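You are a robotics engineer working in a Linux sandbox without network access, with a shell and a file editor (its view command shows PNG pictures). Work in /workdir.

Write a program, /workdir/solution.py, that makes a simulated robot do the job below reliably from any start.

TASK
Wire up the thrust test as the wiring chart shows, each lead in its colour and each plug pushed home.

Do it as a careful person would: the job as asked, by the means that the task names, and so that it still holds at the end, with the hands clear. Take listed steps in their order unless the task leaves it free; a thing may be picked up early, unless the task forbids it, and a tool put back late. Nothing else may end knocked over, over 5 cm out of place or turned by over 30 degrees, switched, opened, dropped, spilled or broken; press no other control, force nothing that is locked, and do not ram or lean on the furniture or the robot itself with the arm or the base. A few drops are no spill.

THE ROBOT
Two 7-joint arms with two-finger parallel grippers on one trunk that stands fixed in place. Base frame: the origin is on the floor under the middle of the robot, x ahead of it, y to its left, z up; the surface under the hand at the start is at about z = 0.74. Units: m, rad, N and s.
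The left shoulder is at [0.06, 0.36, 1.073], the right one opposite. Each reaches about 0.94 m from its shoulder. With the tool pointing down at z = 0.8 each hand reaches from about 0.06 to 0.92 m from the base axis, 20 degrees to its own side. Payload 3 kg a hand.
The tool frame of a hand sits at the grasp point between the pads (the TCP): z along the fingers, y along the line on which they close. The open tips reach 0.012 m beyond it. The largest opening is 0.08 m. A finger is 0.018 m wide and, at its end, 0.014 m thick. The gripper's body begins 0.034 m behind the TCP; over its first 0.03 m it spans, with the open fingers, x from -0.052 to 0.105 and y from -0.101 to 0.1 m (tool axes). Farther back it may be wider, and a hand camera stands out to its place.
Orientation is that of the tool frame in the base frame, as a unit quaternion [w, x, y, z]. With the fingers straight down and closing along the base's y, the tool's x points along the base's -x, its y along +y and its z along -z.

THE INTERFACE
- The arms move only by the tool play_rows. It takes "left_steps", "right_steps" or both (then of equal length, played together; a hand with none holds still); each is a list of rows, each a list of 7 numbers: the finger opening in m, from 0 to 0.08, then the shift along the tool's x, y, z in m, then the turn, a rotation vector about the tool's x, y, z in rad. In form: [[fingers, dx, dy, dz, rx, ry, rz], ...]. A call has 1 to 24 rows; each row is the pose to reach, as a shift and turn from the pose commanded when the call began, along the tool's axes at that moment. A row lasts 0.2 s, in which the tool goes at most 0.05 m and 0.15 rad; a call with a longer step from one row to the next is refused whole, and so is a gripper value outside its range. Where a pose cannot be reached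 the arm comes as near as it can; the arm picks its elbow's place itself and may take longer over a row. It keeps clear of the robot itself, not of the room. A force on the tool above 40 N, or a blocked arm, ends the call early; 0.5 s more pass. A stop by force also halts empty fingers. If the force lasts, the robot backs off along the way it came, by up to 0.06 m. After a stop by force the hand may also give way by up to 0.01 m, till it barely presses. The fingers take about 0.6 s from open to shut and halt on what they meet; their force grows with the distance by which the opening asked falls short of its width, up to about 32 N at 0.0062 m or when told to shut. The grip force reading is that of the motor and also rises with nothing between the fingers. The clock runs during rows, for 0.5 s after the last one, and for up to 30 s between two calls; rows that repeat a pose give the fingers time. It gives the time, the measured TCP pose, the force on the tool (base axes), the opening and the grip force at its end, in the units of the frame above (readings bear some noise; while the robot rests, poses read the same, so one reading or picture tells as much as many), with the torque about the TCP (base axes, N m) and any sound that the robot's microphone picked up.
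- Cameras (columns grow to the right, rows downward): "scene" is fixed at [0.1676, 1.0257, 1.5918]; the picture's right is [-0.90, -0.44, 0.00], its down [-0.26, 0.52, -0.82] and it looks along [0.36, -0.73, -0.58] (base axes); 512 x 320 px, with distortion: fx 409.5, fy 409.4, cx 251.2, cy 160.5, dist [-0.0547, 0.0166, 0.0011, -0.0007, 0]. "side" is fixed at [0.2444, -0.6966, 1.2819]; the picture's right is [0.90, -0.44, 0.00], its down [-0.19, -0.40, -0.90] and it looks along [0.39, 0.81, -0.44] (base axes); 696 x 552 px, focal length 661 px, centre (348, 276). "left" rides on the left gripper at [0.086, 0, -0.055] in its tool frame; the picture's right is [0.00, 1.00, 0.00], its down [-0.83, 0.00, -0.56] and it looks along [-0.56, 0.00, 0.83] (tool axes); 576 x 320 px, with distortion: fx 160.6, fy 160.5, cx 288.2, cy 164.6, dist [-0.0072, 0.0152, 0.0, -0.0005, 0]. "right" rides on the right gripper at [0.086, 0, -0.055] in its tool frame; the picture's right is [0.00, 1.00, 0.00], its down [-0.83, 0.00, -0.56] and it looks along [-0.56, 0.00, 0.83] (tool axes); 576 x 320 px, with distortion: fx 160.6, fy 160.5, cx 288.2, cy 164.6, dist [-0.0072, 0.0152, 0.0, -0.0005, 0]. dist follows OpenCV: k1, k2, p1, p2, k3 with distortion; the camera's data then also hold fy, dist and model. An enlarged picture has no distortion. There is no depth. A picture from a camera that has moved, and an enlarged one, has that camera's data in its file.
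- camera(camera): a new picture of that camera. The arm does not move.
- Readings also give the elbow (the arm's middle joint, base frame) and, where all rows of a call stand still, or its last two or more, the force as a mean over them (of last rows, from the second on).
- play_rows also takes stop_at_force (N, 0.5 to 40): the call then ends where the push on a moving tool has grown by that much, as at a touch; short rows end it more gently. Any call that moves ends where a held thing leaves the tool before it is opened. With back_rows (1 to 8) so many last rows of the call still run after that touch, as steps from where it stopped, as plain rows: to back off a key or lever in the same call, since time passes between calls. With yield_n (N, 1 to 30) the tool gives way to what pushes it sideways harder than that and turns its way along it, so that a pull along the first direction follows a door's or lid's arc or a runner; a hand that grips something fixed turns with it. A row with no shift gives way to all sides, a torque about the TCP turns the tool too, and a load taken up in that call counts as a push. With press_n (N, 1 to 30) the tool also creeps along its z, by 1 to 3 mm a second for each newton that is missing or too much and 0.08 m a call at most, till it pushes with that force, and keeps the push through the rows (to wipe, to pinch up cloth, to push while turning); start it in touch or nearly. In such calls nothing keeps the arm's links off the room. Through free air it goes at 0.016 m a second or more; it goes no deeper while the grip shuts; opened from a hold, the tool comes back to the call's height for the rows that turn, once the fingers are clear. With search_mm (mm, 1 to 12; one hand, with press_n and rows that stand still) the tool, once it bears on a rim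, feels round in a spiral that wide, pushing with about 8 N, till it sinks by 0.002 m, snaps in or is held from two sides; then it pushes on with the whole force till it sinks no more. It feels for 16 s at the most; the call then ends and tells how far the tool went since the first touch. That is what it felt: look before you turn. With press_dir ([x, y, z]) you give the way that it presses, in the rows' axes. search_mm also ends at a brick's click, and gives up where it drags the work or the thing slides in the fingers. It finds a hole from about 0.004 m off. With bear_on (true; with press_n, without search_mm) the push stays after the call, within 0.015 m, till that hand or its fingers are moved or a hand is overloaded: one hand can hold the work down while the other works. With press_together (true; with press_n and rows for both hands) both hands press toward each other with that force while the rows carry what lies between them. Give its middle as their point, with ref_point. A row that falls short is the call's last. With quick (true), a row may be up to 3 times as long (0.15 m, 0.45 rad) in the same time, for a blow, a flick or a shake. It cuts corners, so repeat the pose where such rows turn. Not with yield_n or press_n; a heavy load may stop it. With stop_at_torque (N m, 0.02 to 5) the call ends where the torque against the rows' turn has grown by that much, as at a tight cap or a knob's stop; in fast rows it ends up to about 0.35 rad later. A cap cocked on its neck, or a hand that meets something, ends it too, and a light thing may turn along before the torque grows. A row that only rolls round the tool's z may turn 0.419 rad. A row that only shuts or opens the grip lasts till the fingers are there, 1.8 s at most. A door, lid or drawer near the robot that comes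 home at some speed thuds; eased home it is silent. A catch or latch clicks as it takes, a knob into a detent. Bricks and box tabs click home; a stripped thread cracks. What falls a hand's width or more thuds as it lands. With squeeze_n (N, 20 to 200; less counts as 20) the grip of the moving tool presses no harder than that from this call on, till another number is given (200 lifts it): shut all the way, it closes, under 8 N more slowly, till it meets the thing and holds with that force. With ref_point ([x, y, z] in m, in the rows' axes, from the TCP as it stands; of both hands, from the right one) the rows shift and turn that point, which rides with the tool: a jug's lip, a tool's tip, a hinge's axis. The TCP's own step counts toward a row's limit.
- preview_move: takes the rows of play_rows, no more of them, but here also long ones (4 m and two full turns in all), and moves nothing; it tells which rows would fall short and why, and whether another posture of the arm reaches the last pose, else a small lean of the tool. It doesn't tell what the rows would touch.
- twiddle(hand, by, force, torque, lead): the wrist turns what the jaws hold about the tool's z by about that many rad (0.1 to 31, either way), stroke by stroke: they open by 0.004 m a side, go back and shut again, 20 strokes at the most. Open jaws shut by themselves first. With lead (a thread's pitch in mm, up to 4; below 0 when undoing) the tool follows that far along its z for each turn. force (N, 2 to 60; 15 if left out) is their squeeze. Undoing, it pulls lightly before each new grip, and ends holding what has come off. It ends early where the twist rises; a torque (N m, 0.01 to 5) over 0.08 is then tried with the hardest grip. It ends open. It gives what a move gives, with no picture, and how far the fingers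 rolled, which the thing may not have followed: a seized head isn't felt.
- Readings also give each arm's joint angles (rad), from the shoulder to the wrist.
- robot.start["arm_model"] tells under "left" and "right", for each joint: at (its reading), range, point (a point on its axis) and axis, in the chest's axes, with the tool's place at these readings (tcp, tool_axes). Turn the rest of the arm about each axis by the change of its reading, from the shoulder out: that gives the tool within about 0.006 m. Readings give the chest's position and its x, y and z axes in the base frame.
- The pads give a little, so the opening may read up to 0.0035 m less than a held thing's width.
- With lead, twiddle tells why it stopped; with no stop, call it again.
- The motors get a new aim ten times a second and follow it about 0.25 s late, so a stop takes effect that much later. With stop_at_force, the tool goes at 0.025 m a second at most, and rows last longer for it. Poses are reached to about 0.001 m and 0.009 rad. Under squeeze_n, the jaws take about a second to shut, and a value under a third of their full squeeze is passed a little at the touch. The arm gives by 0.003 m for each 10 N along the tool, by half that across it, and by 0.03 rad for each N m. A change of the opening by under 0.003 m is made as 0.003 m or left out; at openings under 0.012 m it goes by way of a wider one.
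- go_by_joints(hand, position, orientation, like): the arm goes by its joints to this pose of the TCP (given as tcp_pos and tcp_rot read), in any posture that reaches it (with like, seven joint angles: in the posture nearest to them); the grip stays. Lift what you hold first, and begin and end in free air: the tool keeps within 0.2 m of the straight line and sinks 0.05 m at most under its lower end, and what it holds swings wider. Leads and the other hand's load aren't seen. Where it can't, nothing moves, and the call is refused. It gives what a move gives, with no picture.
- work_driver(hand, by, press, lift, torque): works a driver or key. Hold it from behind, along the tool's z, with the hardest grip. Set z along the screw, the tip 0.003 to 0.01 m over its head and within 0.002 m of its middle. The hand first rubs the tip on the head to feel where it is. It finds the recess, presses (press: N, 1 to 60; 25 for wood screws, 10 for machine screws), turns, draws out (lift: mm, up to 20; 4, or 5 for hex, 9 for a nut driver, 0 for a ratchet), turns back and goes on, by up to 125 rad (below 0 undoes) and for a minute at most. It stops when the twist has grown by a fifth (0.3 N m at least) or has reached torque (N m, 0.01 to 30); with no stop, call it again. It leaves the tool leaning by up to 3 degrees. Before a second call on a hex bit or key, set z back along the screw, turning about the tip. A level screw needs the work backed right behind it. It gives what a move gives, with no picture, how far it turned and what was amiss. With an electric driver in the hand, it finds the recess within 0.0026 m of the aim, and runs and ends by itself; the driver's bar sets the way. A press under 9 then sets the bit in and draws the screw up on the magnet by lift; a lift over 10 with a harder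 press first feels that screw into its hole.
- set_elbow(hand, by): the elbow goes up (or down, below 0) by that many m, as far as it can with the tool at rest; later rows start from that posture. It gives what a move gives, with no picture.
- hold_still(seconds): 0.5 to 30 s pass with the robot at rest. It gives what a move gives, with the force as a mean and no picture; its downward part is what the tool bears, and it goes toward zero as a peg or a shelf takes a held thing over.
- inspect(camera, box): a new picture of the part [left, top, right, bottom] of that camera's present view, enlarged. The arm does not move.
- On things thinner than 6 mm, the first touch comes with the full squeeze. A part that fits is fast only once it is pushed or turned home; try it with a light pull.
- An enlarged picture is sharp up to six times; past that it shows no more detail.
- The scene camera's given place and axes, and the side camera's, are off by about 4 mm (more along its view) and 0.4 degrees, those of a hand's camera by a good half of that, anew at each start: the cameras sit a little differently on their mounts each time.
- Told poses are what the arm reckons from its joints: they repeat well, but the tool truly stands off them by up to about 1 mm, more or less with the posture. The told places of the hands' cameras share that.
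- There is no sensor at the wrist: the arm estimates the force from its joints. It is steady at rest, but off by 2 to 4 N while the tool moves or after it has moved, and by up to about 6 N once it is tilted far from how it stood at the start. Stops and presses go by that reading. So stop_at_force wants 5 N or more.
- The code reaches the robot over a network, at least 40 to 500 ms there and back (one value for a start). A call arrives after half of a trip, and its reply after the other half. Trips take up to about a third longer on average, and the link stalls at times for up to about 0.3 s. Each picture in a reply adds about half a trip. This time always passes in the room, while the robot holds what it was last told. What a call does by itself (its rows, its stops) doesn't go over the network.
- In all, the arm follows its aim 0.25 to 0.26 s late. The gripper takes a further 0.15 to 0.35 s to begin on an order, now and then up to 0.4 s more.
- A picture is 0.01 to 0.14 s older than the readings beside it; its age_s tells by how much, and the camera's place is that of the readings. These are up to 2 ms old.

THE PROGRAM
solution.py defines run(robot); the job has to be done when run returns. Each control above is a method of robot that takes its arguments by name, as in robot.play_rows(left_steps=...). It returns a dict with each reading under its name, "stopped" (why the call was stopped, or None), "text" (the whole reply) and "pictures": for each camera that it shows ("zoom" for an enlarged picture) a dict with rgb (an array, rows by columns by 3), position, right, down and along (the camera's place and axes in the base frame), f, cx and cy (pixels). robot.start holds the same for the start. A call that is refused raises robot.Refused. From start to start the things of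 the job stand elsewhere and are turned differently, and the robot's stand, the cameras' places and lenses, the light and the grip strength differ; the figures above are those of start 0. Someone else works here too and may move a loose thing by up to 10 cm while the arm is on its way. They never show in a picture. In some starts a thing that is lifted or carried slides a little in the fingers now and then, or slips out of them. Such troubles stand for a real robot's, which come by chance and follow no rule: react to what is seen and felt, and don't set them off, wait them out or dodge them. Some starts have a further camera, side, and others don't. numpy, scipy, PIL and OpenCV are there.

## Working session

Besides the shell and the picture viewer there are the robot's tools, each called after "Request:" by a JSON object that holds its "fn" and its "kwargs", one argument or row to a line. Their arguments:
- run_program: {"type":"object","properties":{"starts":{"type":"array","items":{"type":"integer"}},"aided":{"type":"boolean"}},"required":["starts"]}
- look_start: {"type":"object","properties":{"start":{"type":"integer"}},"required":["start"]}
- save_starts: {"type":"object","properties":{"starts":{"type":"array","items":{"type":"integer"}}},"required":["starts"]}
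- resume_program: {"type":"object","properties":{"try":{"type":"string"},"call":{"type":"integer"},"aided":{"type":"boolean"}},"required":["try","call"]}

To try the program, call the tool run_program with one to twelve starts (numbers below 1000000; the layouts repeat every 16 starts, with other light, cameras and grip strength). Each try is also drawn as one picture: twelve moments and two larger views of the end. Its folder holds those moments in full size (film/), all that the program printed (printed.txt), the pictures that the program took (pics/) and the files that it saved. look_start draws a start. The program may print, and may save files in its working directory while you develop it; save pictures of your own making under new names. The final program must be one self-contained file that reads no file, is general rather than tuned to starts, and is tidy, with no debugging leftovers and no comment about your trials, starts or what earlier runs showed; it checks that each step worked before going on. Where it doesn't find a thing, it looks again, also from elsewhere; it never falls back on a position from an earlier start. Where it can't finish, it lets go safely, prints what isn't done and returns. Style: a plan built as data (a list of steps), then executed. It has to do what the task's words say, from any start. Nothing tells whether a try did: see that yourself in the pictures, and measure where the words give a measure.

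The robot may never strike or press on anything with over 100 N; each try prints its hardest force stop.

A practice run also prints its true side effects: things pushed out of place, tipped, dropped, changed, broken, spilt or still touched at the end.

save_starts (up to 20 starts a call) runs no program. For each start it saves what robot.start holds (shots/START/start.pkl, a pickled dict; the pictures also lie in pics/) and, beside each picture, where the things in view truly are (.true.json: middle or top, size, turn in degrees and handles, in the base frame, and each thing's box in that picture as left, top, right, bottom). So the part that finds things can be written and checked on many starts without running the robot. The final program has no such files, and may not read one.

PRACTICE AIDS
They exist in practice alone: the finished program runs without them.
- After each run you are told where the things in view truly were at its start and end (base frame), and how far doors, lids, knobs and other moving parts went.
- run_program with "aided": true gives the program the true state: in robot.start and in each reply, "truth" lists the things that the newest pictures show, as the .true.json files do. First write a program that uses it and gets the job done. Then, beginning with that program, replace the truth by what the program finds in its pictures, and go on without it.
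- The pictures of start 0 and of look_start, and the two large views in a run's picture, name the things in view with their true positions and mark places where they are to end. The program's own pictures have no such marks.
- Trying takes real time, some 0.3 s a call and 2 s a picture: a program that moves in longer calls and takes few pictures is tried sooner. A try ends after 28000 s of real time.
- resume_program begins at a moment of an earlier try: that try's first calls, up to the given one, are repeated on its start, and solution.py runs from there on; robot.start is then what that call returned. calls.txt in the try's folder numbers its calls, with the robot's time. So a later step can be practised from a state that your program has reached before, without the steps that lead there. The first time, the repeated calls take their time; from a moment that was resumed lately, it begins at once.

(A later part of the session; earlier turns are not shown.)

```bash
cd /workdir; for s in 2 7; do grep -E "VARIANT|Setback|pulled|push|rearr|close" runs/014_start$s/notes.txt | cut -d']' -f2- | cut -c1-200; echo; done
```

```text
    close 0.70
    push 5.1 [-1.  3.  0.]  True
    push 0.9 [-28.   3.   4.] snap False
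    rearrange behind 0.017 clutter 0 cost 0.00 by [ 0.017 -0.071 -0.009] turn -137 -> gap 0.140 left 0.288 yaw 0
    close 0.74
    close 0.65
    push 4.5 [-1.  4. -0.]  True
    push -0.2 [-26.   6.   5.] snap False
 pulled [ 5. -2. -1.] [-6.2  0.1  0.2]
 VARIANT 1 body 0 out 7.1 w 12.0: 7.0[-20  -1   4] 1.4[-30   0   7] -0.7[-32   0   6] -2.1[-32   0   5] -4.5[-33   0   5] -5.8[-33  -1   4] 
    push 1.4 [-15.  -2.   3.]  False
    push -2.8 [-32.  -2.   5.]  False
    push 2.3 [-15.  -0.   3.]  False
    push -1.1 [-38.  -0.   8.]  False
    push 1.2 [-13.  -1.   5.]  False
    push -2.9 [-31.  -1.   6.]  False
    push 0.4 [-15.  -1.   9.]  False
    push 0.3 [-6. -2.  4.]  True
 pulled [5. 0. 0.] [-6.6 -0.2  0.2]
 VARIANT 1 sl0 0 out 5.7 w 5.9: 7.9[-21   0   5] 4.4[-6 -1  4]! 
    push 1.9 [-13.   1.   4.]  False
    push -2.8 [-31.   0.   6.]  False
    push 2.7 [-15.   2.   3.]  False
    push -0.9 [-37.   0.   6.]  False
    push 1.7 [-14.   1.   5.]  False
    push -3.6 [-29.  -1.   5.]  False
    push 1.4 [-16.  -0.   3.]  False
    push -0.8 [-36.  -0.   5.]  False
 pulled [ 6. -2. -1.] [-6.3  0.1 -0.5]
 VARIANT 1 sl3 0 out 6.0 w 6.3: 7.0[-22   0   4] -1.1[-25  -2   3] -1.1[-32  -2   4] -1.2[-38  -2   6] -1.2[-5 -2  2]! 
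    push 0.9 [-15.  -2.   4.]  False
    push 0.8 [-29.  -2.   8.]  False
    push 1.1 [-16.  -1.   4.]  False
    push -1.1 [-39.  -2.   7.]  False
    push 1.1 [-15.  -2.   4.]  False
    push -2.4 [-32.  -2.   6.]  False
    push 2.7 [-15.   0.   4.]  False
    push -1.0 [-39.  -0.   6.]  False
 pulled [13.  0.  0.] [-5.1 -0.3  0.5]
 VARIANT 1 sl3open 0.0085 out 3.3 w 9.5: 2.9[-6  1  1] 2.7[-12   1   1] -1.0[-24   2   3] -1.1[-31   2   6] -0.9[-5  1  0]! 
    push 1.7 [-12.  -3.   3.]  False
    push -2.3 [-32.  -3.   4.]  False
    push 1.7 [-15.  -0.   2.]  False
    push -1.0 [-36.   0.   6.]  False
    push 1.6 [-15.  -2.   6.]  False
    push -3.7 [-32.  -4.   6.]  False
    push 2.0 [-15.  -1.   4.]  False
    push -1.0 [-37.  -1.   6.]  False
 pulled [ 4. -0. -1.] [-6.5  0.  -0. ]
 VARIANT 1 sl5 0 out 6.4 w 0.0: 6.0[-16  -1   2] 5.5[-36   0   3] 5.6[-4  0  1]! 
    push 5.6 [1. 0. 1.]  True
    push -0.3 [-25.  -0.   6.]  False
    push 1.9 [-18.  -3.   2.]  False
    push -1.0 [-39.  -3.   6.]  False
    push 2.4 [-15.  -0.   4.]  False
    push -2.6 [-33.  -1.   5.]  False
    push 2.2 [-16.   0.   4.]  False
    push -1.1 [-34.   0.   7.]  False
 pulled [ 5. -1. -0.] [-6.8 -0.4  0.4]
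 VARIANT 1 sl3open 0.007 out 6.5 w 7.1: 4.5[-12   2   4] -4.5[-6  1  1] -4.6[-9  0  1] -5.9[-12   0   1] -7.3[-15   0   2] -9.1[-16   0   1] 
    push 1.7 [-17.  -2.   4.]  False
    push -3.6 [-32.  -1.   5.]  False
    push 2.2 [-16.  -0.   5.]  False
    push -1.0 [-36.  -2.   9.]  False
    push 2.5 [-13.  -2.   4.]  False
    push -3.4 [-30.  -2.   5.]  False
    push 1.3 [-15.   0.   4.]  False
    push -1.1 [-38.  -1.   9.]  False
 pulled [ 6.  2. -1.] [-6.1 -0.1 -0.4]

    rearrange behind 0.027 clutter 17 cost 0.49 by [-0.002 -0.207 -0.005] turn 18 -> gap 0.180 left 0.064 yaw -0
    close 0.66
    rearrange behind -0.012 clutter 0 cost 0.29 by [ 0.049  0.004 -0.004] turn -78 -> gap 0.140 left 0.288 yaw -0
    close 0.59
    close 0.64
    push 6.6 [-0.  1.  0.]  True
    push 0.1 [-27.  -3.   3.] snap False
    rearrange behind 0.006 clutter 2 cost 0.18 by [ 0.054  0.22  -0.006] turn 103 -> gap 0.140 left 0.324 yaw -0
    close 0.61
    close 0.81
    push 3.6 [ 3.  1. -2.]  True
    push 0.8 [-20.   3.   0.] snap False
 pulled [15. -1.  1.] [-2.2 -0.3  0.8]
 VARIANT 1 body 0 out 2.6 w 11.9: 5.4[-11   0   3] 2.0[-28  -2   7] -0.3[-36  -2   6] -3.1[-35  -2   6] -4.9[-34  -1   5] -7.0[-34  -1   5] 
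    push 0.8 [-13.  -0.   3.]  False
    push 0.7 [-28.  -1.   7.]  False
    push 1.6 [-11.  -0.   4.]  False
    push -0.8 [-32.  -0.   8.]  False
    push 1.4 [-14.  -1.   4.]  False
    push -2.0 [-33.  -2.   8.]  False
    push 1.5 [-12.  -1.   4.]  False
    push -0.6 [-32.   0.   7.]  False
 pulled [9. 1. 1.] [-4.5 -0.1  0.4]
 VARIANT 1 sl0 0 out 6.1 w 5.7: 8.9[-19   1   4] 5.2[-2  1  3]! 
    push 4.7 [ 1. -1.  1.]  True
    push 0.9 [-28.  -1.   6.]  False
    push 1.0 [-12.  -0.   3.]  False
    push -0.0 [-34.  -1.   7.]  False
    push 1.0 [-13.  -1.   3.]  False
    push -1.4 [-33.  -1.   8.]  False
    push 1.5 [-12.  -0.   2.]  False
    push -0.3 [-33.  -2.   6.]  False
 pulled [16. -3. -1.] [-4.2 -0.  -0.6]
 VARIANT 1 sl3 0 out 5.8 w 5.9: 7.8[-19  -1   3] -0.9[-25  -2   4] -0.9[-28  -2   5] -1.0[-34  -1   5] -1.3[-5 -1  4]! 
    push 1.1 [-11.  -0.   3.]  False
    push -1.2 [-31.  -1.   9.]  False
    push 1.0 [-8. -2.  3.]  False
    push 0.9 [-23.  -2.   7.]  False
    push 1.6 [-12.  -2.   2.]  False
    push -1.7 [-33.  -2.   6.]  False
    push 2.1 [-12.  -3.   2.]  False
    push -0.2 [-33.  -2.   6.]  False
 pulled [14.  0. -0.] [-3.5 -0.3  0. ]
 VARIANT 1 sl3open 0.0085 out 2.1 w 8.4: 1.8[-3  0  1] 1.5[-10   0   2] 1.3[-16   0   4] -1.3[-6 -1  1]! 
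    push 1.6 [-13.  -0.   4.]  False
    push -1.4 [-34.  -0.   7.]  False
    push 2.1 [-12.  -4.   3.]  False
    push -0.7 [-31.  -3.   6.]  False
    push 1.6 [-15.  -2.   5.]  False
    push -1.8 [-32.  -1.   8.]  False
    push 1.3 [-10.  -1.   3.]  False
    push 0.5 [-34.  -2.  11.]  False
 pulled [15. -0. -1.] [-3.2 -0.3 -0.2]
 VARIANT 1 sl5 0 out 3.1 w 0.0: 2.6[-6  1  5] 2.4[-14   0   6] 2.2[-5  0  4]! 
    push 2.2 [-15.  -4.   2.]  False
    push -5.8 [-23.  -3.   5.]  False
    push 2.9 [-14.  -2.   2.]  False
    push -1.1 [-32.  -3.   4.]  False
    push 1.4 [-12.  -2.   4.]  False
    push -1.7 [-31.  -3.   9.]  False
    push 1.4 [-11.  -2.   2.]  False
    push -0.7 [-30.  -4.   5.]  False
 pulled [15. -0.  1.] [-2.6 -0.4  0.4]
 VARIANT 1 sl3open 0.007 out 2.4 w 7.3: 2.6[-7  1  0] 2.4[-11   0   0] -1.1[-19  -2   1] -1.2[-26  -1   2] -1.3[-4 -2  2]! 
    push 0.7 [-13.  -2.   3.]  False
    push -0.4 [-26.  -2.   7.]  False
    push 2.6 [-11.   0.   3.]  False
    push -0.5 [-32.  -2.   6.]  False
    push 1.5 [-13.   0.   3.]  False
    push -2.5 [-32.   0.   8.]  False
    push 0.8 [-12.  -2.   3.]  False
    push 0.7 [-26.  -2.   7.]  False
 pulled [17. -2. -1.] [-3.2 -0.1  1.5]
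 VARIANT 3 body 0 out 1.9 w 11.6: 4.7[-14   1   2] 1.7[-22   1   6] 0.6[-26   0   8] -2.9[-3  0  2]! 
    push 1.3 [-12.  -2.   2.]  False
    push -0.8 [-35.  -2.   6.]  False
    push 0.9 [-12.   1.   3.]  False
    push 0.8 [-26.   2.   6.]  False
    push 2.0 [-16.  -1.   4.]  False
    push -1.1 [-32.   1.   5.]  False
    push 1.7 [-12.  -0.   4.]  False
    push -0.5 [-33.   1.   8.]  False
 pulled [17. -2. -2.] [-2.5 -0.1 -0.3]
 VARIANT 3 sl0 0 out 2.4 w 5.7: 4.5[-15   1   4] 2.5[-27   0   4] -1.1[-37   0   6] -1.1[-2  1  1]! 
    push 1.6 [-12.   1.   4.]  False
    push -2.0 [-31.   1.   7.]  False
    push 2.8 [-12.   1.   3.]  False
    push -0.9 [-31.  -1.   6.]  False
    push 1.6 [-15.  -1.   4.]  False
    push -2.6 [-32.  -1.   7.]  False
    push 0.9 [-11.  -1.   2.]  False
    push 0.8 [-25.   0.   6.]  False
 pulled [15. -2. -0.] [-3.8 -0.1  0.3]
 VARIANT 3 sl3 0 out 1.9 w 5.9: 4.4[-12   0   1] 1.6[-22   1   2] 1.6[-28   1   4] -1.0[-3 -1  3]! 
    push 1.7 [-13.   2.   3.]  False
    push -1.4 [-31.   2.   8.]  False
    push 2.3 [-14.   2.   2.]  False
    push -0.8 [-34.   3.   6.]  False
    push 1.5 [-11.   2.   4.]  False
    push -2.2 [-30.   2.   6.]  False
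    push 1.3 [-12.   2.   3.]  False
    push -1.1 [-34.   2.   9.]  False
 pulled [17. -1. -0.] [-3.4 -0.2  0.7]
 VARIANT 3 sl3open 0.0085 out 1.5 w 8.4: 1.3[-1 -2 -1] 1.1[-6 -2  0] 0.9[-13   0   3] -1.6[-28  -1   5] -1.3[-6 -1  1]! 
    push 1.9 [-13.   0.   4.]  False
    push -1.1 [-33.   0.   6.]  False
    push 1.5 [-13.  -0.   3.]  False
    push 0.7 [-34.   0.   6.]  False
    push 1.1 [-15.  -2.   4.]  False
    push -2.6 [-30.  -2.   7.]  False
    push 1.2 [-12.   2.   4.]  False
    push -0.7 [-34.   2.   6.]  False
 pulled [15. -2. -1.] [-2.7 -0.3  0.3]
 VARIANT 3 sl5 0 out 1.9 w 2.4: 4.4[-12   1   4] 1.9[-27   0  13] 2.5[-8  0  4]! 
    push 3.9 [ 0. -1. -1.]  True
    push 1.9 [-28.  -0.   5.]  False
    push 2.0 [-13.   0.   3.]  False
    push -0.7 [-35.  -0.   6.]  False
    push 2.3 [-11.  -2.   1.]  False
    push -1.7 [-32.  -1.   5.]  False
    push 1.7 [-12.   1.   2.]  False
    push -0.0 [-35.   1.   7.]  False
 pulled [15. -4. -0.] [-3.2  0.2  0.2]
 VARIANT 3 sl3open 0.007 out 2.2 w 7.3: 0.1[ 1 -3  0] 0.1[-5 -2  1] -0.0[-10  -3   1] -1.2[-13  -2   3] -7.4[-14  -1   0] -8.9[-14  -2   1] 
    push 2.9 [-16.  -4.   3.]  False
    push -2.7 [-4. -2.  3.]  True
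    push 1.9 [-12.   0.   2.]  False
    push -0.9 [-32.   1.   6.]  False
    push 2.4 [-16.  -1.   4.]  False
    push -1.1 [-33.   0.   7.]  False
    push 2.0 [-12.  -3.   3.]  False
    push -0.6 [-34.  -1.   8.]  False
```

```bash
cd /workdir && ls && wc -l src/*.py && cat build.sh && cat ed.py && ls runs | tail -20
```

```text
__pycache__
ba.py
ba2.py
base.py
build.sh
dev.py
devrun.py
ed.py
exp1.py
exp2.py
exp3.py
exp4.py
exp5.py
fing.py
geo.py
last.sh
mont.py
pics
runs
shots
solution.py
spy.py
src
src_v1
src_v2
start0
t1.py
t10.py
t11.py
t12.py
t13.py
t14.py
t15.py
t16.py
t17.py
t18.py
t19.py
t2.py
t20.py
t21.py
t22.py
t23.py
t24.py
t25.py
t3.py
t4.py
t5.py
t6.py
t7.py
t8.py
t9.py
v
  235 src/a_core.py
  206 src/b_panel.py
  384 src/c_leads.py
   47 src/d_bench.py
  684 src/e_job.py
 1556 total
cd /workdir
if [ $# -gt 0 ]; then cat src/[a-y]_*.py "$@" > solution.py; else cat src/[a-y]_*.py | grep -v '# dev$' > solution.py; fi
python3 -m py_compile solution.py
def sub(f,a,b):
    s=open(f).read();assert s.count(a)==1,(f,a,s.count(a));open(f,'w').write(s.replace(a,b))
def between(f,a,b,new):
    s=open(f).read();i=s.index(a);j=s.index(b,i);open(f,'w').write(s[:i]+new+s[j:])
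A,B,C,D,E=['src/'+n+'.py' for n in('a_core','b_panel','c_leads','d_bench','e_job')]
009_start21
009_start42
009_start63
010_start3
011_start21
011_start3
012_start21
012_start3
012_start42
012_start63
013_start0
013_start1
013_start2
013_start4
013_start6
013_start7
013_start8
013_start9
014_start2
014_start7
```

```bash
cd /workdir && cat src/e_job.py | head -520
```

```text
# ---------------------------------------------------------------- taking hold

LEAN, LEAST_LEAN = 22, 18
PLUG_OPENING, CABLE_OPENING = 0.023, 0.015
STAGING_GAP, LANE = 0.16, 0.11
CARRY_HEIGHT = TABLE + 0.105
SHORTEST_CABLE = 0.27


@dataclass
class Grip:
    """A way to take a lead, `behind` a plug's shoulder: leaning to plug it in, or upright to move it."""
    hand: Hand
    point: np.ndarray
    forward: float
    yaw: float
    lean: float
    behind: float

    @classmethod
    def of_plug(cls, hand, plug, turn, lean, behind):
        forward = heading(plug.axis)
        return cls(hand, plug.behind(behind), forward, forward + turn, lean, behind)

    @property
    def on_plug(self):
        return self.behind < BODY

    @property
    def opening(self):
        if self.behind < 0:
            return 0.012
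        if not self.on_plug:
            return CABLE_OPENING
        return PLUG_OPENING if self.lean else 0.02

    @property
    def widths(self):
        """Between which widths the fingers stop if they hold what they should."""
        if self.on_plug:
            return 0.0095 if self.lean else 0.0015, 0.0138
        return 0.0006, 0.009 if self.behind < BODY + 2 * SLEEVE else 0.0048

    @property
    def tip_height(self):
        """Upright fingers still hold a plug when they stay above the cables that lie flat beside it."""
        if not self.on_plug:
            return 0.0
        return 0.0006 if self.lean else 0.0036

    @property
    def rot(self):
        return attitude(self.yaw, self.lean)

    @property
    def pos(self):
        lean = np.radians(self.lean)
        lowest = TABLE + 0.012 * np.cos(lean) + 0.009 * np.sin(abs(lean)) + self.tip_height
        z = max(lowest, self.point[2] + 0.005)
        return np.r_[self.point[:2], z] - direction(self.yaw) * (z - self.point[2]) * np.tan(lean)

    def moved(self, point, turn):
        """The same hold, brought to another point on the table and turned."""
        return Grip(self.hand, np.r_[point[:2], TABLE], self.forward + turn, self.yaw + turn, self.lean, self.behind)

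    def clutter(self, survey, kind):
        """The area in square millimetres that other things take where the fingers, and a plug, need room."""
        half = self.opening / 2 + 0.0155
        along, aside = np.mgrid[-0.012:0.017:0.0015, -half:half:0.0015]
        points = self.point + along[..., None] * direction(self.forward) + aside[..., None] * direction(self.forward + 90)
        own = np.abs(aside) < (0.011 if self.on_plug else 0.007)
        needed = (along < 0.012) | (own & (self.lean > 0))
        flat = 0.1 if self.tip_height > CABLE_RADIUS else 1.0
        taken = [(survey.read(survey.maps[other], points) > 0.45) * np.maximum(survey.read(survey.tall[other], points), flat)
                 * ~(own & (other in shades_of(kind) or self.behind < GRIP_BEHIND)) for other in KINDS]
        return float(np.sum(np.max(taken, 0)[needed])) * 1.5 ** 2


@dataclass
class End:
    """A loose end of a lead: its plug and the cable behind it."""
    plug: Plug
    cable: np.ndarray

    def grips(self, hand, index):
        """The two upright holds on a point of the cable."""
        near = self.cable[index - 2:index + 3]
        forward = heading(near[0] - near[-1])
        grips = [Grip(hand, near.mean(0), forward, forward + turn, 0, BODY + SLEEVE + index * STRIDE) for turn in (0, 180)]
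        return sorted(grips, key=lambda grip: abs(wrap(grip.yaw + 30 * hand.arm.sign)))

    def clearance(self, survey, kind):
        """A map of the distance to the nearest thing on the table other than this end."""
        own = np.zeros(survey.shape, np.uint8)
        line = np.r_[[self.plug.behind(-PIN)], self.cable[:25]]
        cv2.polylines(own, [np.int32(survey.cells(line))], False, 1, int(0.018 / survey.RES))
        taken = np.any([(survey.maps[other] > 0.45) & ~((own > 0) & (other in shades_of(kind))) for other in KINDS], 0)
        return ndimage.distance_transform_edt(~taken) * survey.RES


def spread(places, least):
    """Places on a line, moved apart as little as will leave them `least` from each other."""
    order = np.argsort(places)
    places = np.array(places, float)
    for _ in range(50):
        for low, high in zip(order, order[1:]):
            places[[low, high]] += max(0.0, least - places[high] + places[low]) * np.array([-0.5, 0.5])
    return places


# ---------------------------------------------------------------- the job

STARTED, CLICKED, HOME = "started", "clicked", "home"


class Job:
    """The steps of the wiring, and what they have found out."""

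    def __init__(self, robot):
        self.left, self.right = self.hands = [Hand(robot, "left"), Hand(robot, "right")]
        self.parked = set()
        self.attempt = 0
        self.bench, self.chart, self.aims = None, None, {hand: {} for hand in self.hands}
        self.last_seen, self.lanes, self.lengths, self.white_above = {}, {}, {}, {}
        self.plugged = {}
        self.missed_at, self.laid_at = [], []
        self.held, self.checked = None, False

    # ---- moving and looking

    @property
    def elsewhere(self):
        """How far to the side a step looks from when it is tried again."""
        return (0.0, 0.03, -0.03, 0.06, -0.06)[self.attempt % 5]

    def park(self, hand):
        if hand not in self.parked:
            hand.travel(np.array([0.42, 0.5 * hand.arm.sign, 1.05]), attitude(0, 0))
            self.parked.add(hand)

    def use(self, hand):
        self.park(self.right if hand is self.left else self.left)
        self.parked.discard(hand)
        return hand

    def hands_for(self, point):
        """First the hand that is at work, unless the place lies well on the other one's side."""
        return sorted(self.hands, key=lambda hand: -point[1] * hand.arm.sign - (0 if hand in self.parked else 0.2))

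    def sight(self, hand, point, zoom):
        return Sight(hand.look(point, zoom), hand, self.bench)

    def survey(self, hand, centre, height=0.32):
        """Looks at the table around a place from three sides."""
        self.use(hand)
        sights = []
        for back, aside in ((0.12, 0.24), (0.45, 0.0), (0.12, -0.24)):
            rot = attitude(self.bench.yaw, np.degrees(np.arctan(back)) - 19)
            pos = centre + height * (Z - back * self.bench.inward + aside * self.bench.leftward) - rot @ CAMERA_AT
            hand.go((pos, rot)) if sights else hand.travel(pos, rot)
            sights.append(self.sight(hand, centre, 1.8))
        return Survey(sights, centre, (1.25 * height, 1.5 * height))

    # ---- getting to know the bench

    def calibrate(self, side):
        hand = self.use(getattr(self, side))
        hand.travel(np.array([0.55, 0.25 * hand.arm.sign + 3 * self.elsewhere, 1.0]), attitude(0, -10 + 5 * self.attempt))
        hand.mount_error = np.zeros(3)
        view = hand.look(hand.pos, 2.5)
        hand.mount_error = measure_mount(view, hand.width)
        view.pos = view.pos + view.tool_rot @ hand.mount_error
        hand.white = finger_white(view, hand.width)

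    def find_instruments(self):
        views = []
        for hand in self.hands:
            pos = np.array([0.55 + self.elsewhere, 0.05 + 0.2 * hand.arm.sign + self.elsewhere, FREE_HEIGHT])
            self.use(hand).travel(pos, attitude(0, 25))
            views += [hand.look([0.79, pos[1] + aside, TABLE + SOCKET_HEIGHT], 3) for aside in (-0.11, 0.11)]
        self.bench = Bench(*find_socket_row(views))

    def measure_sockets(self, side):
        """Sees from close by, as this arm reckons them, the sockets that it reaches."""
        hand, bench = self.use(getattr(self, side)), self.bench
        rot = attitude(bench.yaw, 25)
        near = [k for k, socket in enumerate(bench.sockets) if socket[1] * hand.arm.sign > -0.07]
        first, last = bench.left(bench.sockets[[near[0], near[-1]]])
        sightings = []
        for count, left in enumerate(np.linspace(first - 0.02, last + 0.02, 6 + self.attempt)):
            pos = bench.place(0.075, left + self.elsewhere / 2, CARRY_HEIGHT)
            if not count:
                hand.travel(np.r_[pos[:2], FREE_HEIGHT], rot)
            hand.go((pos, rot))
            view = hand.look(bench.place(0, left, TABLE + SOCKET_HEIGHT), 2)
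            rings = [(k, find_ring(view, socket, bench.yaw)) for k, socket in enumerate(bench.sockets)
                     if abs(bench.left(socket) - left) < 0.11]
            sightings += [(k, view, pixel) for k, pixel in rings if pixel is not None]
        first = 0
        for _, labels, _ in INSTRUMENTS:
            own = range(first, first + len(labels))
            if any(k in near for k in own):
                places, _ = fit_instrument([(k - first, view, pixel) for k, view, pixel in sightings if k in own],
                                           bench.sockets[own], bench.yaw)
                self.aims[hand].update({k: place for k, place in zip(own, places) if k in near})
                bench.sockets[own] = places
            first += len(labels)

    def study_chart(self):
        hand = self.use(self.hands_for(self.bench.sockets.mean(0))[self.attempt % 2])
        hand.travel(self.bench.place(0.17, self.elsewhere, 1.2 + self.elsewhere), attitude(self.bench.yaw, 45))
        self.chart = read_chart(hand.look(self.bench.place(-0.18, 0, 1.04), 2.3))

    def learn_white(self, hand, values):
        """Sets the line between grey and white for a camera, from the whiteness of three or four plugs."""
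        values = np.sort(values)
        if len(values) in (3, 4) and hand not in self.white_above:
            split = 2 if len(values) == 4 else 1 + int(np.argmax(np.diff(values)))
            if values[split] - values[split - 1] > 0.15:
                self.white_above[hand] = 0.4 * values[split - 1] + 0.6 * values[split]

    def find_leads(self):
        """Notes where each lead lies, and gives it a lane."""
        bench = self.bench
        seen, pale = {colour: [] for colour in COLOURS}, {hand: [] for hand in self.hands}
        for left in np.array([0.3, 0.1, -0.1, -0.3]) + self.elsewhere:
            hand = self.left if left > 0 else self.right
            survey = self.survey(hand, bench.place(0.17, left, TABLE))
            for kind in KINDS:
                for plug in self.loose_plugs(survey, kind):
                    if kind != "pale":
                        seen[kind].append(plug.middle)
                    elif not any(plug.overlaps(other) for _, other in pale[hand]):
                        pale[hand].append((survey.whiteness(plug), plug))
        for hand, plugs in pale.items():
            self.learn_white(hand, [value for value, _ in plugs])
            print("   pale", hand.side, np.round([value for value, _ in plugs], 2))  # dev
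            for value, plug in plugs if hand in self.white_above else []:
                seen["white" if value > self.white_above[hand] else "grey"].append(plug.middle)
        if not self.white_above:
            raise Setback("the white and the grey lead were not told apart")
        self.last_seen = {colour: (np.min(middles, 0) + np.max(middles, 0)) / 2 for colour, middles in seen.items() if middles}
        self.lanes = dict(zip(self.last_seen, spread([bench.left(place) for place in self.last_seen.values()], LANE)))

    # ---- finding a lead

    def open_sockets(self, colour):
        return [k for k in self.chart[colour] if k not in self.plugged]

    def anchor(self, colour):
        """Where the cable leaves the lead's one plug that is in already, if there is one."""
        return next((self.bench.seated(k).behind(BODY + SLEEVE) for k in self.chart[colour] if k in self.plugged), None)

    def has_twin(self, colour):
        """Whether a lead of the same tint still has a loose end."""
        return any(other != colour and kind_of(other) == kind_of(colour) and self.open_sockets(other) for other in COLOURS)

    def loose_plugs(self, survey, kind):
        """The plugs that a survey shows on the table before the instruments, but not in a socket."""
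        return [plug for plug in survey.plugs(kind) if abs(self.bench.left(plug.middle)) < 0.54
                and np.linalg.norm(self.bench.sockets - plug.shoulder, axis=1).min() > PIN]

    def ends_in(self, survey, colour, hand):
        """The loose ends of a lead that a survey shows, from left to right."""
        kind = kind_of(colour)
        fixed = [self.bench.seated(k) for k in range(len(SOCKETS))]
        plugs = self.loose_plugs(survey, kind)
        stops = [plug.behind(BODY + SLEEVE) for plug in plugs + fixed]
        ends = [End(plug, survey.trace(kind, plug, stops[:k] + stops[k + 1:])) for k, plug in enumerate(plugs)]
        if self.has_twin(colour):
            values = [survey.whiteness(plug) for plug in plugs]
            print("   pale", np.round(values, 2), round(self.white_above[hand], 2))  # dev
            ends = [end for end, value in zip(ends, values) if (value > self.white_above[hand]) == (colour == "white")]
        return sorted(ends[:len(self.open_sockets(colour))], key=lambda end: -self.bench.left(end.plug.middle))

    def locate(self, colour):
        """A survey with the lead's loose ends near its middle, and those ends."""
        bench = self.bench
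        seen = self.last_seen.get(colour, bench.sockets[list(self.chart[colour])].mean(0))
        places = [(bench.gap(seen), bench.left(seen) + self.elsewhere / 2)]
        places += [(gap, bench.left(seen) + aside) for gap in (0.16, 0.32) for aside in (0.15, -0.15, 0.0)]
        places += [(0.2, left) for left in (0.36, 0.12, -0.12, -0.36)]
        for count in range(len(places)):
            gap, left = places.pop(0)
            centre = bench.place(max(gap + 0.04, 0.16), np.clip(left, -0.45, 0.45), TABLE)
            hand = next(hand for hand in self.hands_for(centre) if hand in self.white_above or not self.has_twin(colour))
            survey = self.survey(hand, centre)
            ends = self.ends_in(survey, colour, hand)
            if ends:
                middle = self.last_seen[colour] = np.mean([end.plug.middle for end in ends], 0)
                off = max(abs(bench.left(middle) - left), 1.5 * (bench.gap(middle) - bench.gap(centre)))
                if (len(ends) == len(self.open_sockets(colour)) or count) and (off < 0.12 or count > 2):
                    if len(ends) == 2 and np.linalg.norm(ends[0].cable[-1] - ends[1].cable[0]) < 0.012:
                        self.lengths[colour] = STRIDE * len(ends[0].cable)
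                    return survey, ends
                places.insert(0, (bench.gap(middle), bench.left(middle)))
        raise Setback(f"no loose plug of the {colour} lead was found")

    # ---- taking and laying down

    def fits(self, grip):
        return self.bench.room(grip.pos, grip.rot, grip.opening) > 0.006 and grip.hand.reaches(grip.pos, grip.rot)

    def misses(self, grip):
        """How often the fingers have failed at this place."""
        return sum(np.linalg.norm((point - grip.point)[:2]) < 0.006 for point in self.missed_at)

    def can_take(self, grip, survey, colour):
        allowed = 25 if grip.on_plug else 8
        return grip.clutter(survey, kind_of(colour)) + 13 * self.misses(grip) <= allowed and self.fits(grip)

    def can_move(self, grip, target):
        """Whether the hand gets from one hold to the other without winding its wrist the long way round."""
        swing = grip.hand.arm.yaw(target.rot) - grip.hand.arm.yaw(grip.rot)
        return abs(swing - (target.yaw - grip.yaw)) < 1 and self.fits(target)

    def look_closely(self, grip, colour, plug):
        """Sees a loose plug once more on the way down to it, and gives the hold and the plug as they are then."""
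        hand = grip.hand
        if plug.middle[2] < LYING + 0.005 and abs(plug.pitch) < 14:
            level = direction(heading(plug.axis))
            plug = Plug(np.r_[plug.middle[:2], LYING] + level * BODY / 2, level)
        sights = []
        for up, rot in ((0.13, attitude(grip.yaw, 0)), (0.095, grip.rot)):
            hand.go((grip.pos + Z * up, rot))
            sights.append(self.sight(hand, plug.middle, 3))
        plug, share = fit_plug(sights, kind_of(colour), plug, (0.005, 0.005, 0.00003, 8, 0.1), 0.005)
        print(f"   close {share:.2f}")  # dev
        if share < 0.3:
            raise Setback(f"the {colour} plug is no longer where it was seen")
        return Grip.of_plug(hand, plug, grip.yaw - grip.forward, grip.lean, grip.behind), plug

    def take(self, grip, colour, plug=None):
        """Closes the fingers on a plug or a cable."""
        hand = self.use(grip.hand)
        self.missed_at.append(grip.point)
        self.checked = False
        hand.travel(np.r_[grip.pos[:2], FREE_HEIGHT], attitude(grip.yaw, 0))
        hand.opening, hand.clicked = grip.opening, False
        if plug and grip.on_plug:
            grip, plug = self.look_closely(grip, colour, plug)
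        if not hand.go((grip.pos + Z * 0.095, grip.rot), (grip.pos + Z * 0.045, None), step=0.025):
            raise Setback(f"the hand did not get above the {colour} lead")
        hand.go(*[(grip.pos + Z * up, grip.rot) for up in (0.014, 0.009, 0.005, 0.002, 0.0)], stop_at_force=8)
        if hand.told_pos[2] > grip.pos[2] + 0.0035 - grip.tip_height / 2:
            raise Setback(f"the hand met something on its way down to the {colour} lead")
        hand.set_fingers(0.0, squeeze_n=200 if grip.lean else 20)
        if not grip.widths[0] < hand.width < grip.widths[1]:
            raise Setback(f"the fingers closed to {hand.width * 1000:.1f} mm at the {colour} lead")
        self.missed_at.pop()
        self.held = grip
        return grip, plug

    def carry(self, hand, colour, *waypoints):
        """Moves a held lead; one that is plugged in at its other end slowly, ready to stop at a tug."""
        return hand.go(*waypoints, **({"step": 0.02} if self.anchor(colour) is None else {"stop_at_force": 8}))

    def let_go(self, hand, opening=PLUG_OPENING):
        """Opens the fingers if they are shut, and lifts the hand clear."""
        self.held = None
        if not hand.opening:
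            hand.set_fingers(opening)
            hand.go((hand.pos + Z * 0.03 - hand.rot[:, 2] * [1, 1, 0] * 0.015, None), step=0.012)
        hand.rise()
        hand.opening = OPEN

    def lay_down(self, hand):
        """Lets go on the table, so wide that a plug which springs round does not wedge between the fingers."""
        hand.go((np.r_[hand.pos[:2], TABLE + 0.017], None), stop_at_force=6)
        self.let_go(hand, 0.05 if self.held.on_plug else PLUG_OPENING)

    # ---- making room

    def pull_back(self, colour):
        """Draws a lead into its lane away from the instruments, where no plugged lead will hang over its plugs."""
        survey, ends = self.locate(colour)
        bench = self.bench
        way = STAGING_GAP - min(bench.gap(end.plug.shoulder) for end in ends)
        if way < 0.03:
            return
        end = max(ends, key=lambda end: len(end.cable))
        indices = sorted(range(2, min(len(end.cable) - 2, 55)), key=lambda index: -bench.gap(end.cable[index]))
        for index in indices:
            for grip in end.grips(self.hands_for(end.cable[index])[0], index):
                if self.can_take(grip, survey, colour):
                    bend = end.cable[indices[0]]
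                    aside = np.clip(self.lanes.get(colour, bench.left(bend)) - bench.left(bend), -0.07, 0.07)
                    print(f"{colour} pull back {way:.3f} aside {aside:.3f} at {index} of {len(end.cable)}, best {indices[0]}")  # dev
                    self.take(grip, colour)
                    lifted, shift = grip.pos + Z * 0.015, bench.leftward * aside - bench.inward * way
                    self.carry(grip.hand, colour, (lifted - bench.inward * 0.01, None),
                               (lifted + shift + bench.inward * way / 2, None), (lifted + shift, None))
                    self.lay_down(grip.hand)
                    self.last_seen[colour] = self.last_seen[colour] + shift
                    return

    def awkwardness(self, plug, socket, survey, clearance):
        """How badly a plug would lie there for being taken to its socket."""
        gap = self.bench.gap(plug.middle)
        free = survey.read(clearance, np.array([plug.behind(length) for length in (0.0, GRIP_BEHIND, BODY)]), 0.03).min()
        cost = 25 * max(0.0, 0.042 - free) + 10 * max(0.0, 0.1 - gap) + 1.5 * max(0.0, gap - 0.17)
        cost += 0.15 * sum(np.linalg.norm(plug.middle - place) < 0.03 for place in self.laid_at[-3:])
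        cost += 0.5 * abs(self.bench.left(plug.middle) - self.bench.left(self.bench.sockets[socket]))
        return cost + 10 * max(0.0, abs(self.bench.left(plug.middle)) - 0.42) + 0.002 * abs(wrap(heading(plug.axis) - self.bench.yaw))

    def strain(self, colour, grip):
        """How far a hold lies beyond what the cable from the lead's seated plug allows."""
        anchor = self.anchor(colour)
        slack = self.lengths.get(colour, SHORTEST_CABLE) - max(0.0, grip.behind - BODY - SLEEVE) - 0.03
        point = grip.point - direction(grip.forward) * max(0.0, BODY + SLEEVE - grip.behind)
        return 0.0 if anchor is None else max(0.0, np.linalg.norm(point - anchor) - slack)

    def moves_by_plug(self, grip, socket):
        """Ways to lift a plug and lay it down so that it springs back to point at the instruments.

        Gives (cost, the hold then, the plug then)."""
        bench = self.bench
        turn = wrap(bench.yaw - grip.forward)
        for gap in np.arange(0.1, 0.25, 0.02):
            for left in bench.left(bench.sockets[socket]) + np.arange(-0.2, 0.21, 0.02):
                plug = Plug(bench.place(gap, left, LYING), bench.inward)
                for cost, more in ((0.0, np.clip(0.55 * turn, -40, 40)), (0.3, 0.0)):
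                    yield cost + 6 * abs(grip.behind - GRIP_BEHIND), grip.moved(plug.behind(grip.behind), turn + more), plug

    @staticmethod
    def moves_by_cable(grip, end):
        """The same for towing it by its cable, so that it trails behind the hand."""
        tail = (end.plug.middle - grip.point) * [1, 1, 0]
        length = np.linalg.norm(tail)
        for angle in range(-100, 101, 25):
            for way in (0.04, 0.065, 0.095, 0.13):
                turn = angle - 2 * np.degrees(np.arctan(np.tan(np.radians(angle) / 2) * np.exp(-way / length)))
                target = grip.moved(grip.point + direction(heading(-tail) + angle) * way, turn)
                axis = direction(heading(end.plug.axis) + turn)
                middle = target.point + direction(heading(tail) + turn) * length + Z * BODY_RADIUS
                yield 0.2 + way + 3 * grip.behind + 0.002 * abs(angle), target, Plug(middle + axis * BODY / 2, axis)

    def rearrange(self, survey, colour, end, socket):
        """Moves a plug that cannot be taken as it lies to a better place, by its body or by its cable."""
        hands, clearance = self.hands_for(end.plug.middle), end.clearance(survey, kind_of(colour))
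        by_plug = [Grip.of_plug(hand, end.plug, turn, 0, behind) for hand in hands for turn in (0, 180)
                   for behind in (GRIP_BEHIND, 0.006, 0.027, -0.012)]
        by_cable = [grip for index in range(3, min(len(end.cable) - 2, 50), 2) for grip in end.grips(hands[0], index)]
        moves, places = [], {}
        for grip in by_plug + by_cable:
            clutter = grip.clutter(survey, kind_of(colour))
            if clutter < 120 and self.fits(grip):
                risk = 0.02 * clutter + 0.6 * self.misses(grip) + 0.05 * hands.index(grip.hand)
                for cost, target, plug in self.moves_by_plug(grip, socket) if grip.on_plug else self.moves_by_cable(grip, end):
                    place = (*plug.shoulder, *plug.axis)
                    if place not in places:
                        places[place] = self.awkwardness(plug, socket, survey, clearance)
                    moves.append((risk + cost + places[place] + 30 * self.strain(colour, target), grip, target, plug))
        costs = [move[0] for move in moves]
        for index in np.argsort(costs)[:600]:
            _, grip, target, plug = moves[index]
            if self.can_move(grip, target):
                print(f"   rearrange behind {grip.behind:.3f} clutter {grip.clutter(survey, kind_of(colour)):.0f} cost {costs[index]:.2f} by {(target.point - grip.point).round(3)} turn {target.yaw - grip.yaw:.0f} -> gap {self.bench.gap(plug.shoulder):.3f} left {self.bench.left(plug.shoulder):.3f} yaw {heading(plug.axis):.0f}")  # dev
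                grip, _ = self.take(grip, colour, end.plug)
                lift = Z * (0.05 if grip.on_plug else 0.016)
                self.last_seen[colour] = plug.middle
                self.laid_at.append(plug.middle)
                self.carry(grip.hand, colour, (grip.pos + lift, None), (target.pos + lift, target.rot))
                return self.lay_down(grip.hand)
        raise Setback(f"the {colour} lead cannot be taken anywhere")

    # ---- plugging in

    def look_at_hold(self, hand, colour, socket, expected):
        """Brings the held plug before its socket and sees, against the table, where it sits between the fingers."""
        left = self.bench.left(0.6 * self.bench.sockets[socket] + 0.4 * self.bench.sockets[list(self.chart[colour])].mean(0))
        pos = self.bench.place(0.16, left, TABLE + 0.072)
        way = [(np.r_[hand.pos[:2], CARRY_HEIGHT], None), (np.r_[pos[:2], CARRY_HEIGHT], attitude(self.bench.yaw, 10))]
        if not self.carry(hand, colour, *way, (pos, attitude(self.bench.yaw, -5))):
            raise Setback(f"the {colour} plug did not get to its socket")
        self.last_seen[colour] = pos
        self.tag(("hold", colour, expected.shoulder, expected.axis))  # dev
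        hold = fit_hold(self.sight(hand, hand.pos + hand.rot @ expected.middle, 3.5), kind_of(colour), expected)
        self.tag("")  # dev
        if hold is None or hand.width < 0.009:
            raise Setback(f"the {colour} plug does not show between the fingers")
        return hold

    def push(self, hand, socket, home, rot):
        """Pushes slowly, and no farther than the arm's give asks for, until the plug has clicked and is fully in."""
        for beyond, force in ((0.003, 20), (0.008, 37)):
            hand.go((home + self.bench.inward * beyond, rot), step=0.001, stop_at_force=force)
            print(f"   push {(home - hand.told_pos) @ self.bench.inward * 1000:.1f}", hand.force.round(0), "snap" * hand.clicked, bool(hand.stopped))  # dev
            if hand.clicked or self.plugged[socket] == CLICKED:
                self.plugged[socket] = CLICKED if hand.stopped else HOME
            if self.plugged[socket] == HOME:
                break
        self.let_go(hand)

    def enter(self, hand, colour, socket, hold):
        """Puts the held plug's pin into its socket. Gives the hand's pose with the plug home, or None if the pin missed."""
        bench = self.bench
        lean = np.degrees(np.arctan2(hold.axis[2], -hold.axis[0]))
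        rot = attitude(bench.yaw, np.clip(lean, LEAST_LEAN, 34))
        home = self.aims[hand][socket] + bench.inward * PIN / 2 - rot @ hold.behind(-PIN / 2)
        fingers = bench.gap(hand_points(0.013)[-28:] @ rot.T + home).min()
        print(f"   lean {lean:.1f} hold {np.round(hold.shoulder * 1000, 1)} fingers {fingers * 1000:.1f}")  # dev
        if not 13 < lean < 39 or fingers < 0.002:
            raise Setback(f"the {colour} plug sits askew in the fingers")
        before = home - bench.inward * (PIN + 0.005)
        if not hand.go((before + Z * 0.025 - bench.inward * 0.02, rot), (before, rot), stop_at_force=8):
            raise Setback(f"the {colour} plug met something in front of its socket")
        hand.look(hand.pos + rot @ hold.middle, 4)  # dev
        hand.go((before, rot), (home, rot), step=0.002, stop_at_force=7)
        print(f"   touch {(home - hand.told_pos) @ bench.inward * 1000:.1f}", hand.force.round(0), "snap" * hand.clicked)  # dev
        if (home - hand.told_pos) @ bench.inward > 0.011:
            hand.play([(hand.pos, hand.rot)] * 4, press_n=12, press_dir=(rot.T @ bench.inward).tolist(), search_mm=5)
            hand.pos, hand.rot = hand.told_pos, hand.told_rot
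            print(f"   search {((home - hand.told_pos) * 1000).round(1)}", hand.force.round(0), "snap" * hand.clicked, bool(hand.stopped))  # dev
        short = (home - hand.pos) @ bench.inward
        if short < 0.0135 and np.linalg.norm(hand.pos + bench.inward * short - home) < 0.0045 and hand.width > 0.009:
            return hand.pos + bench.inward * short, rot
        hand.go((before - bench.inward * 0.015, rot), step=0.008)
        return None
```

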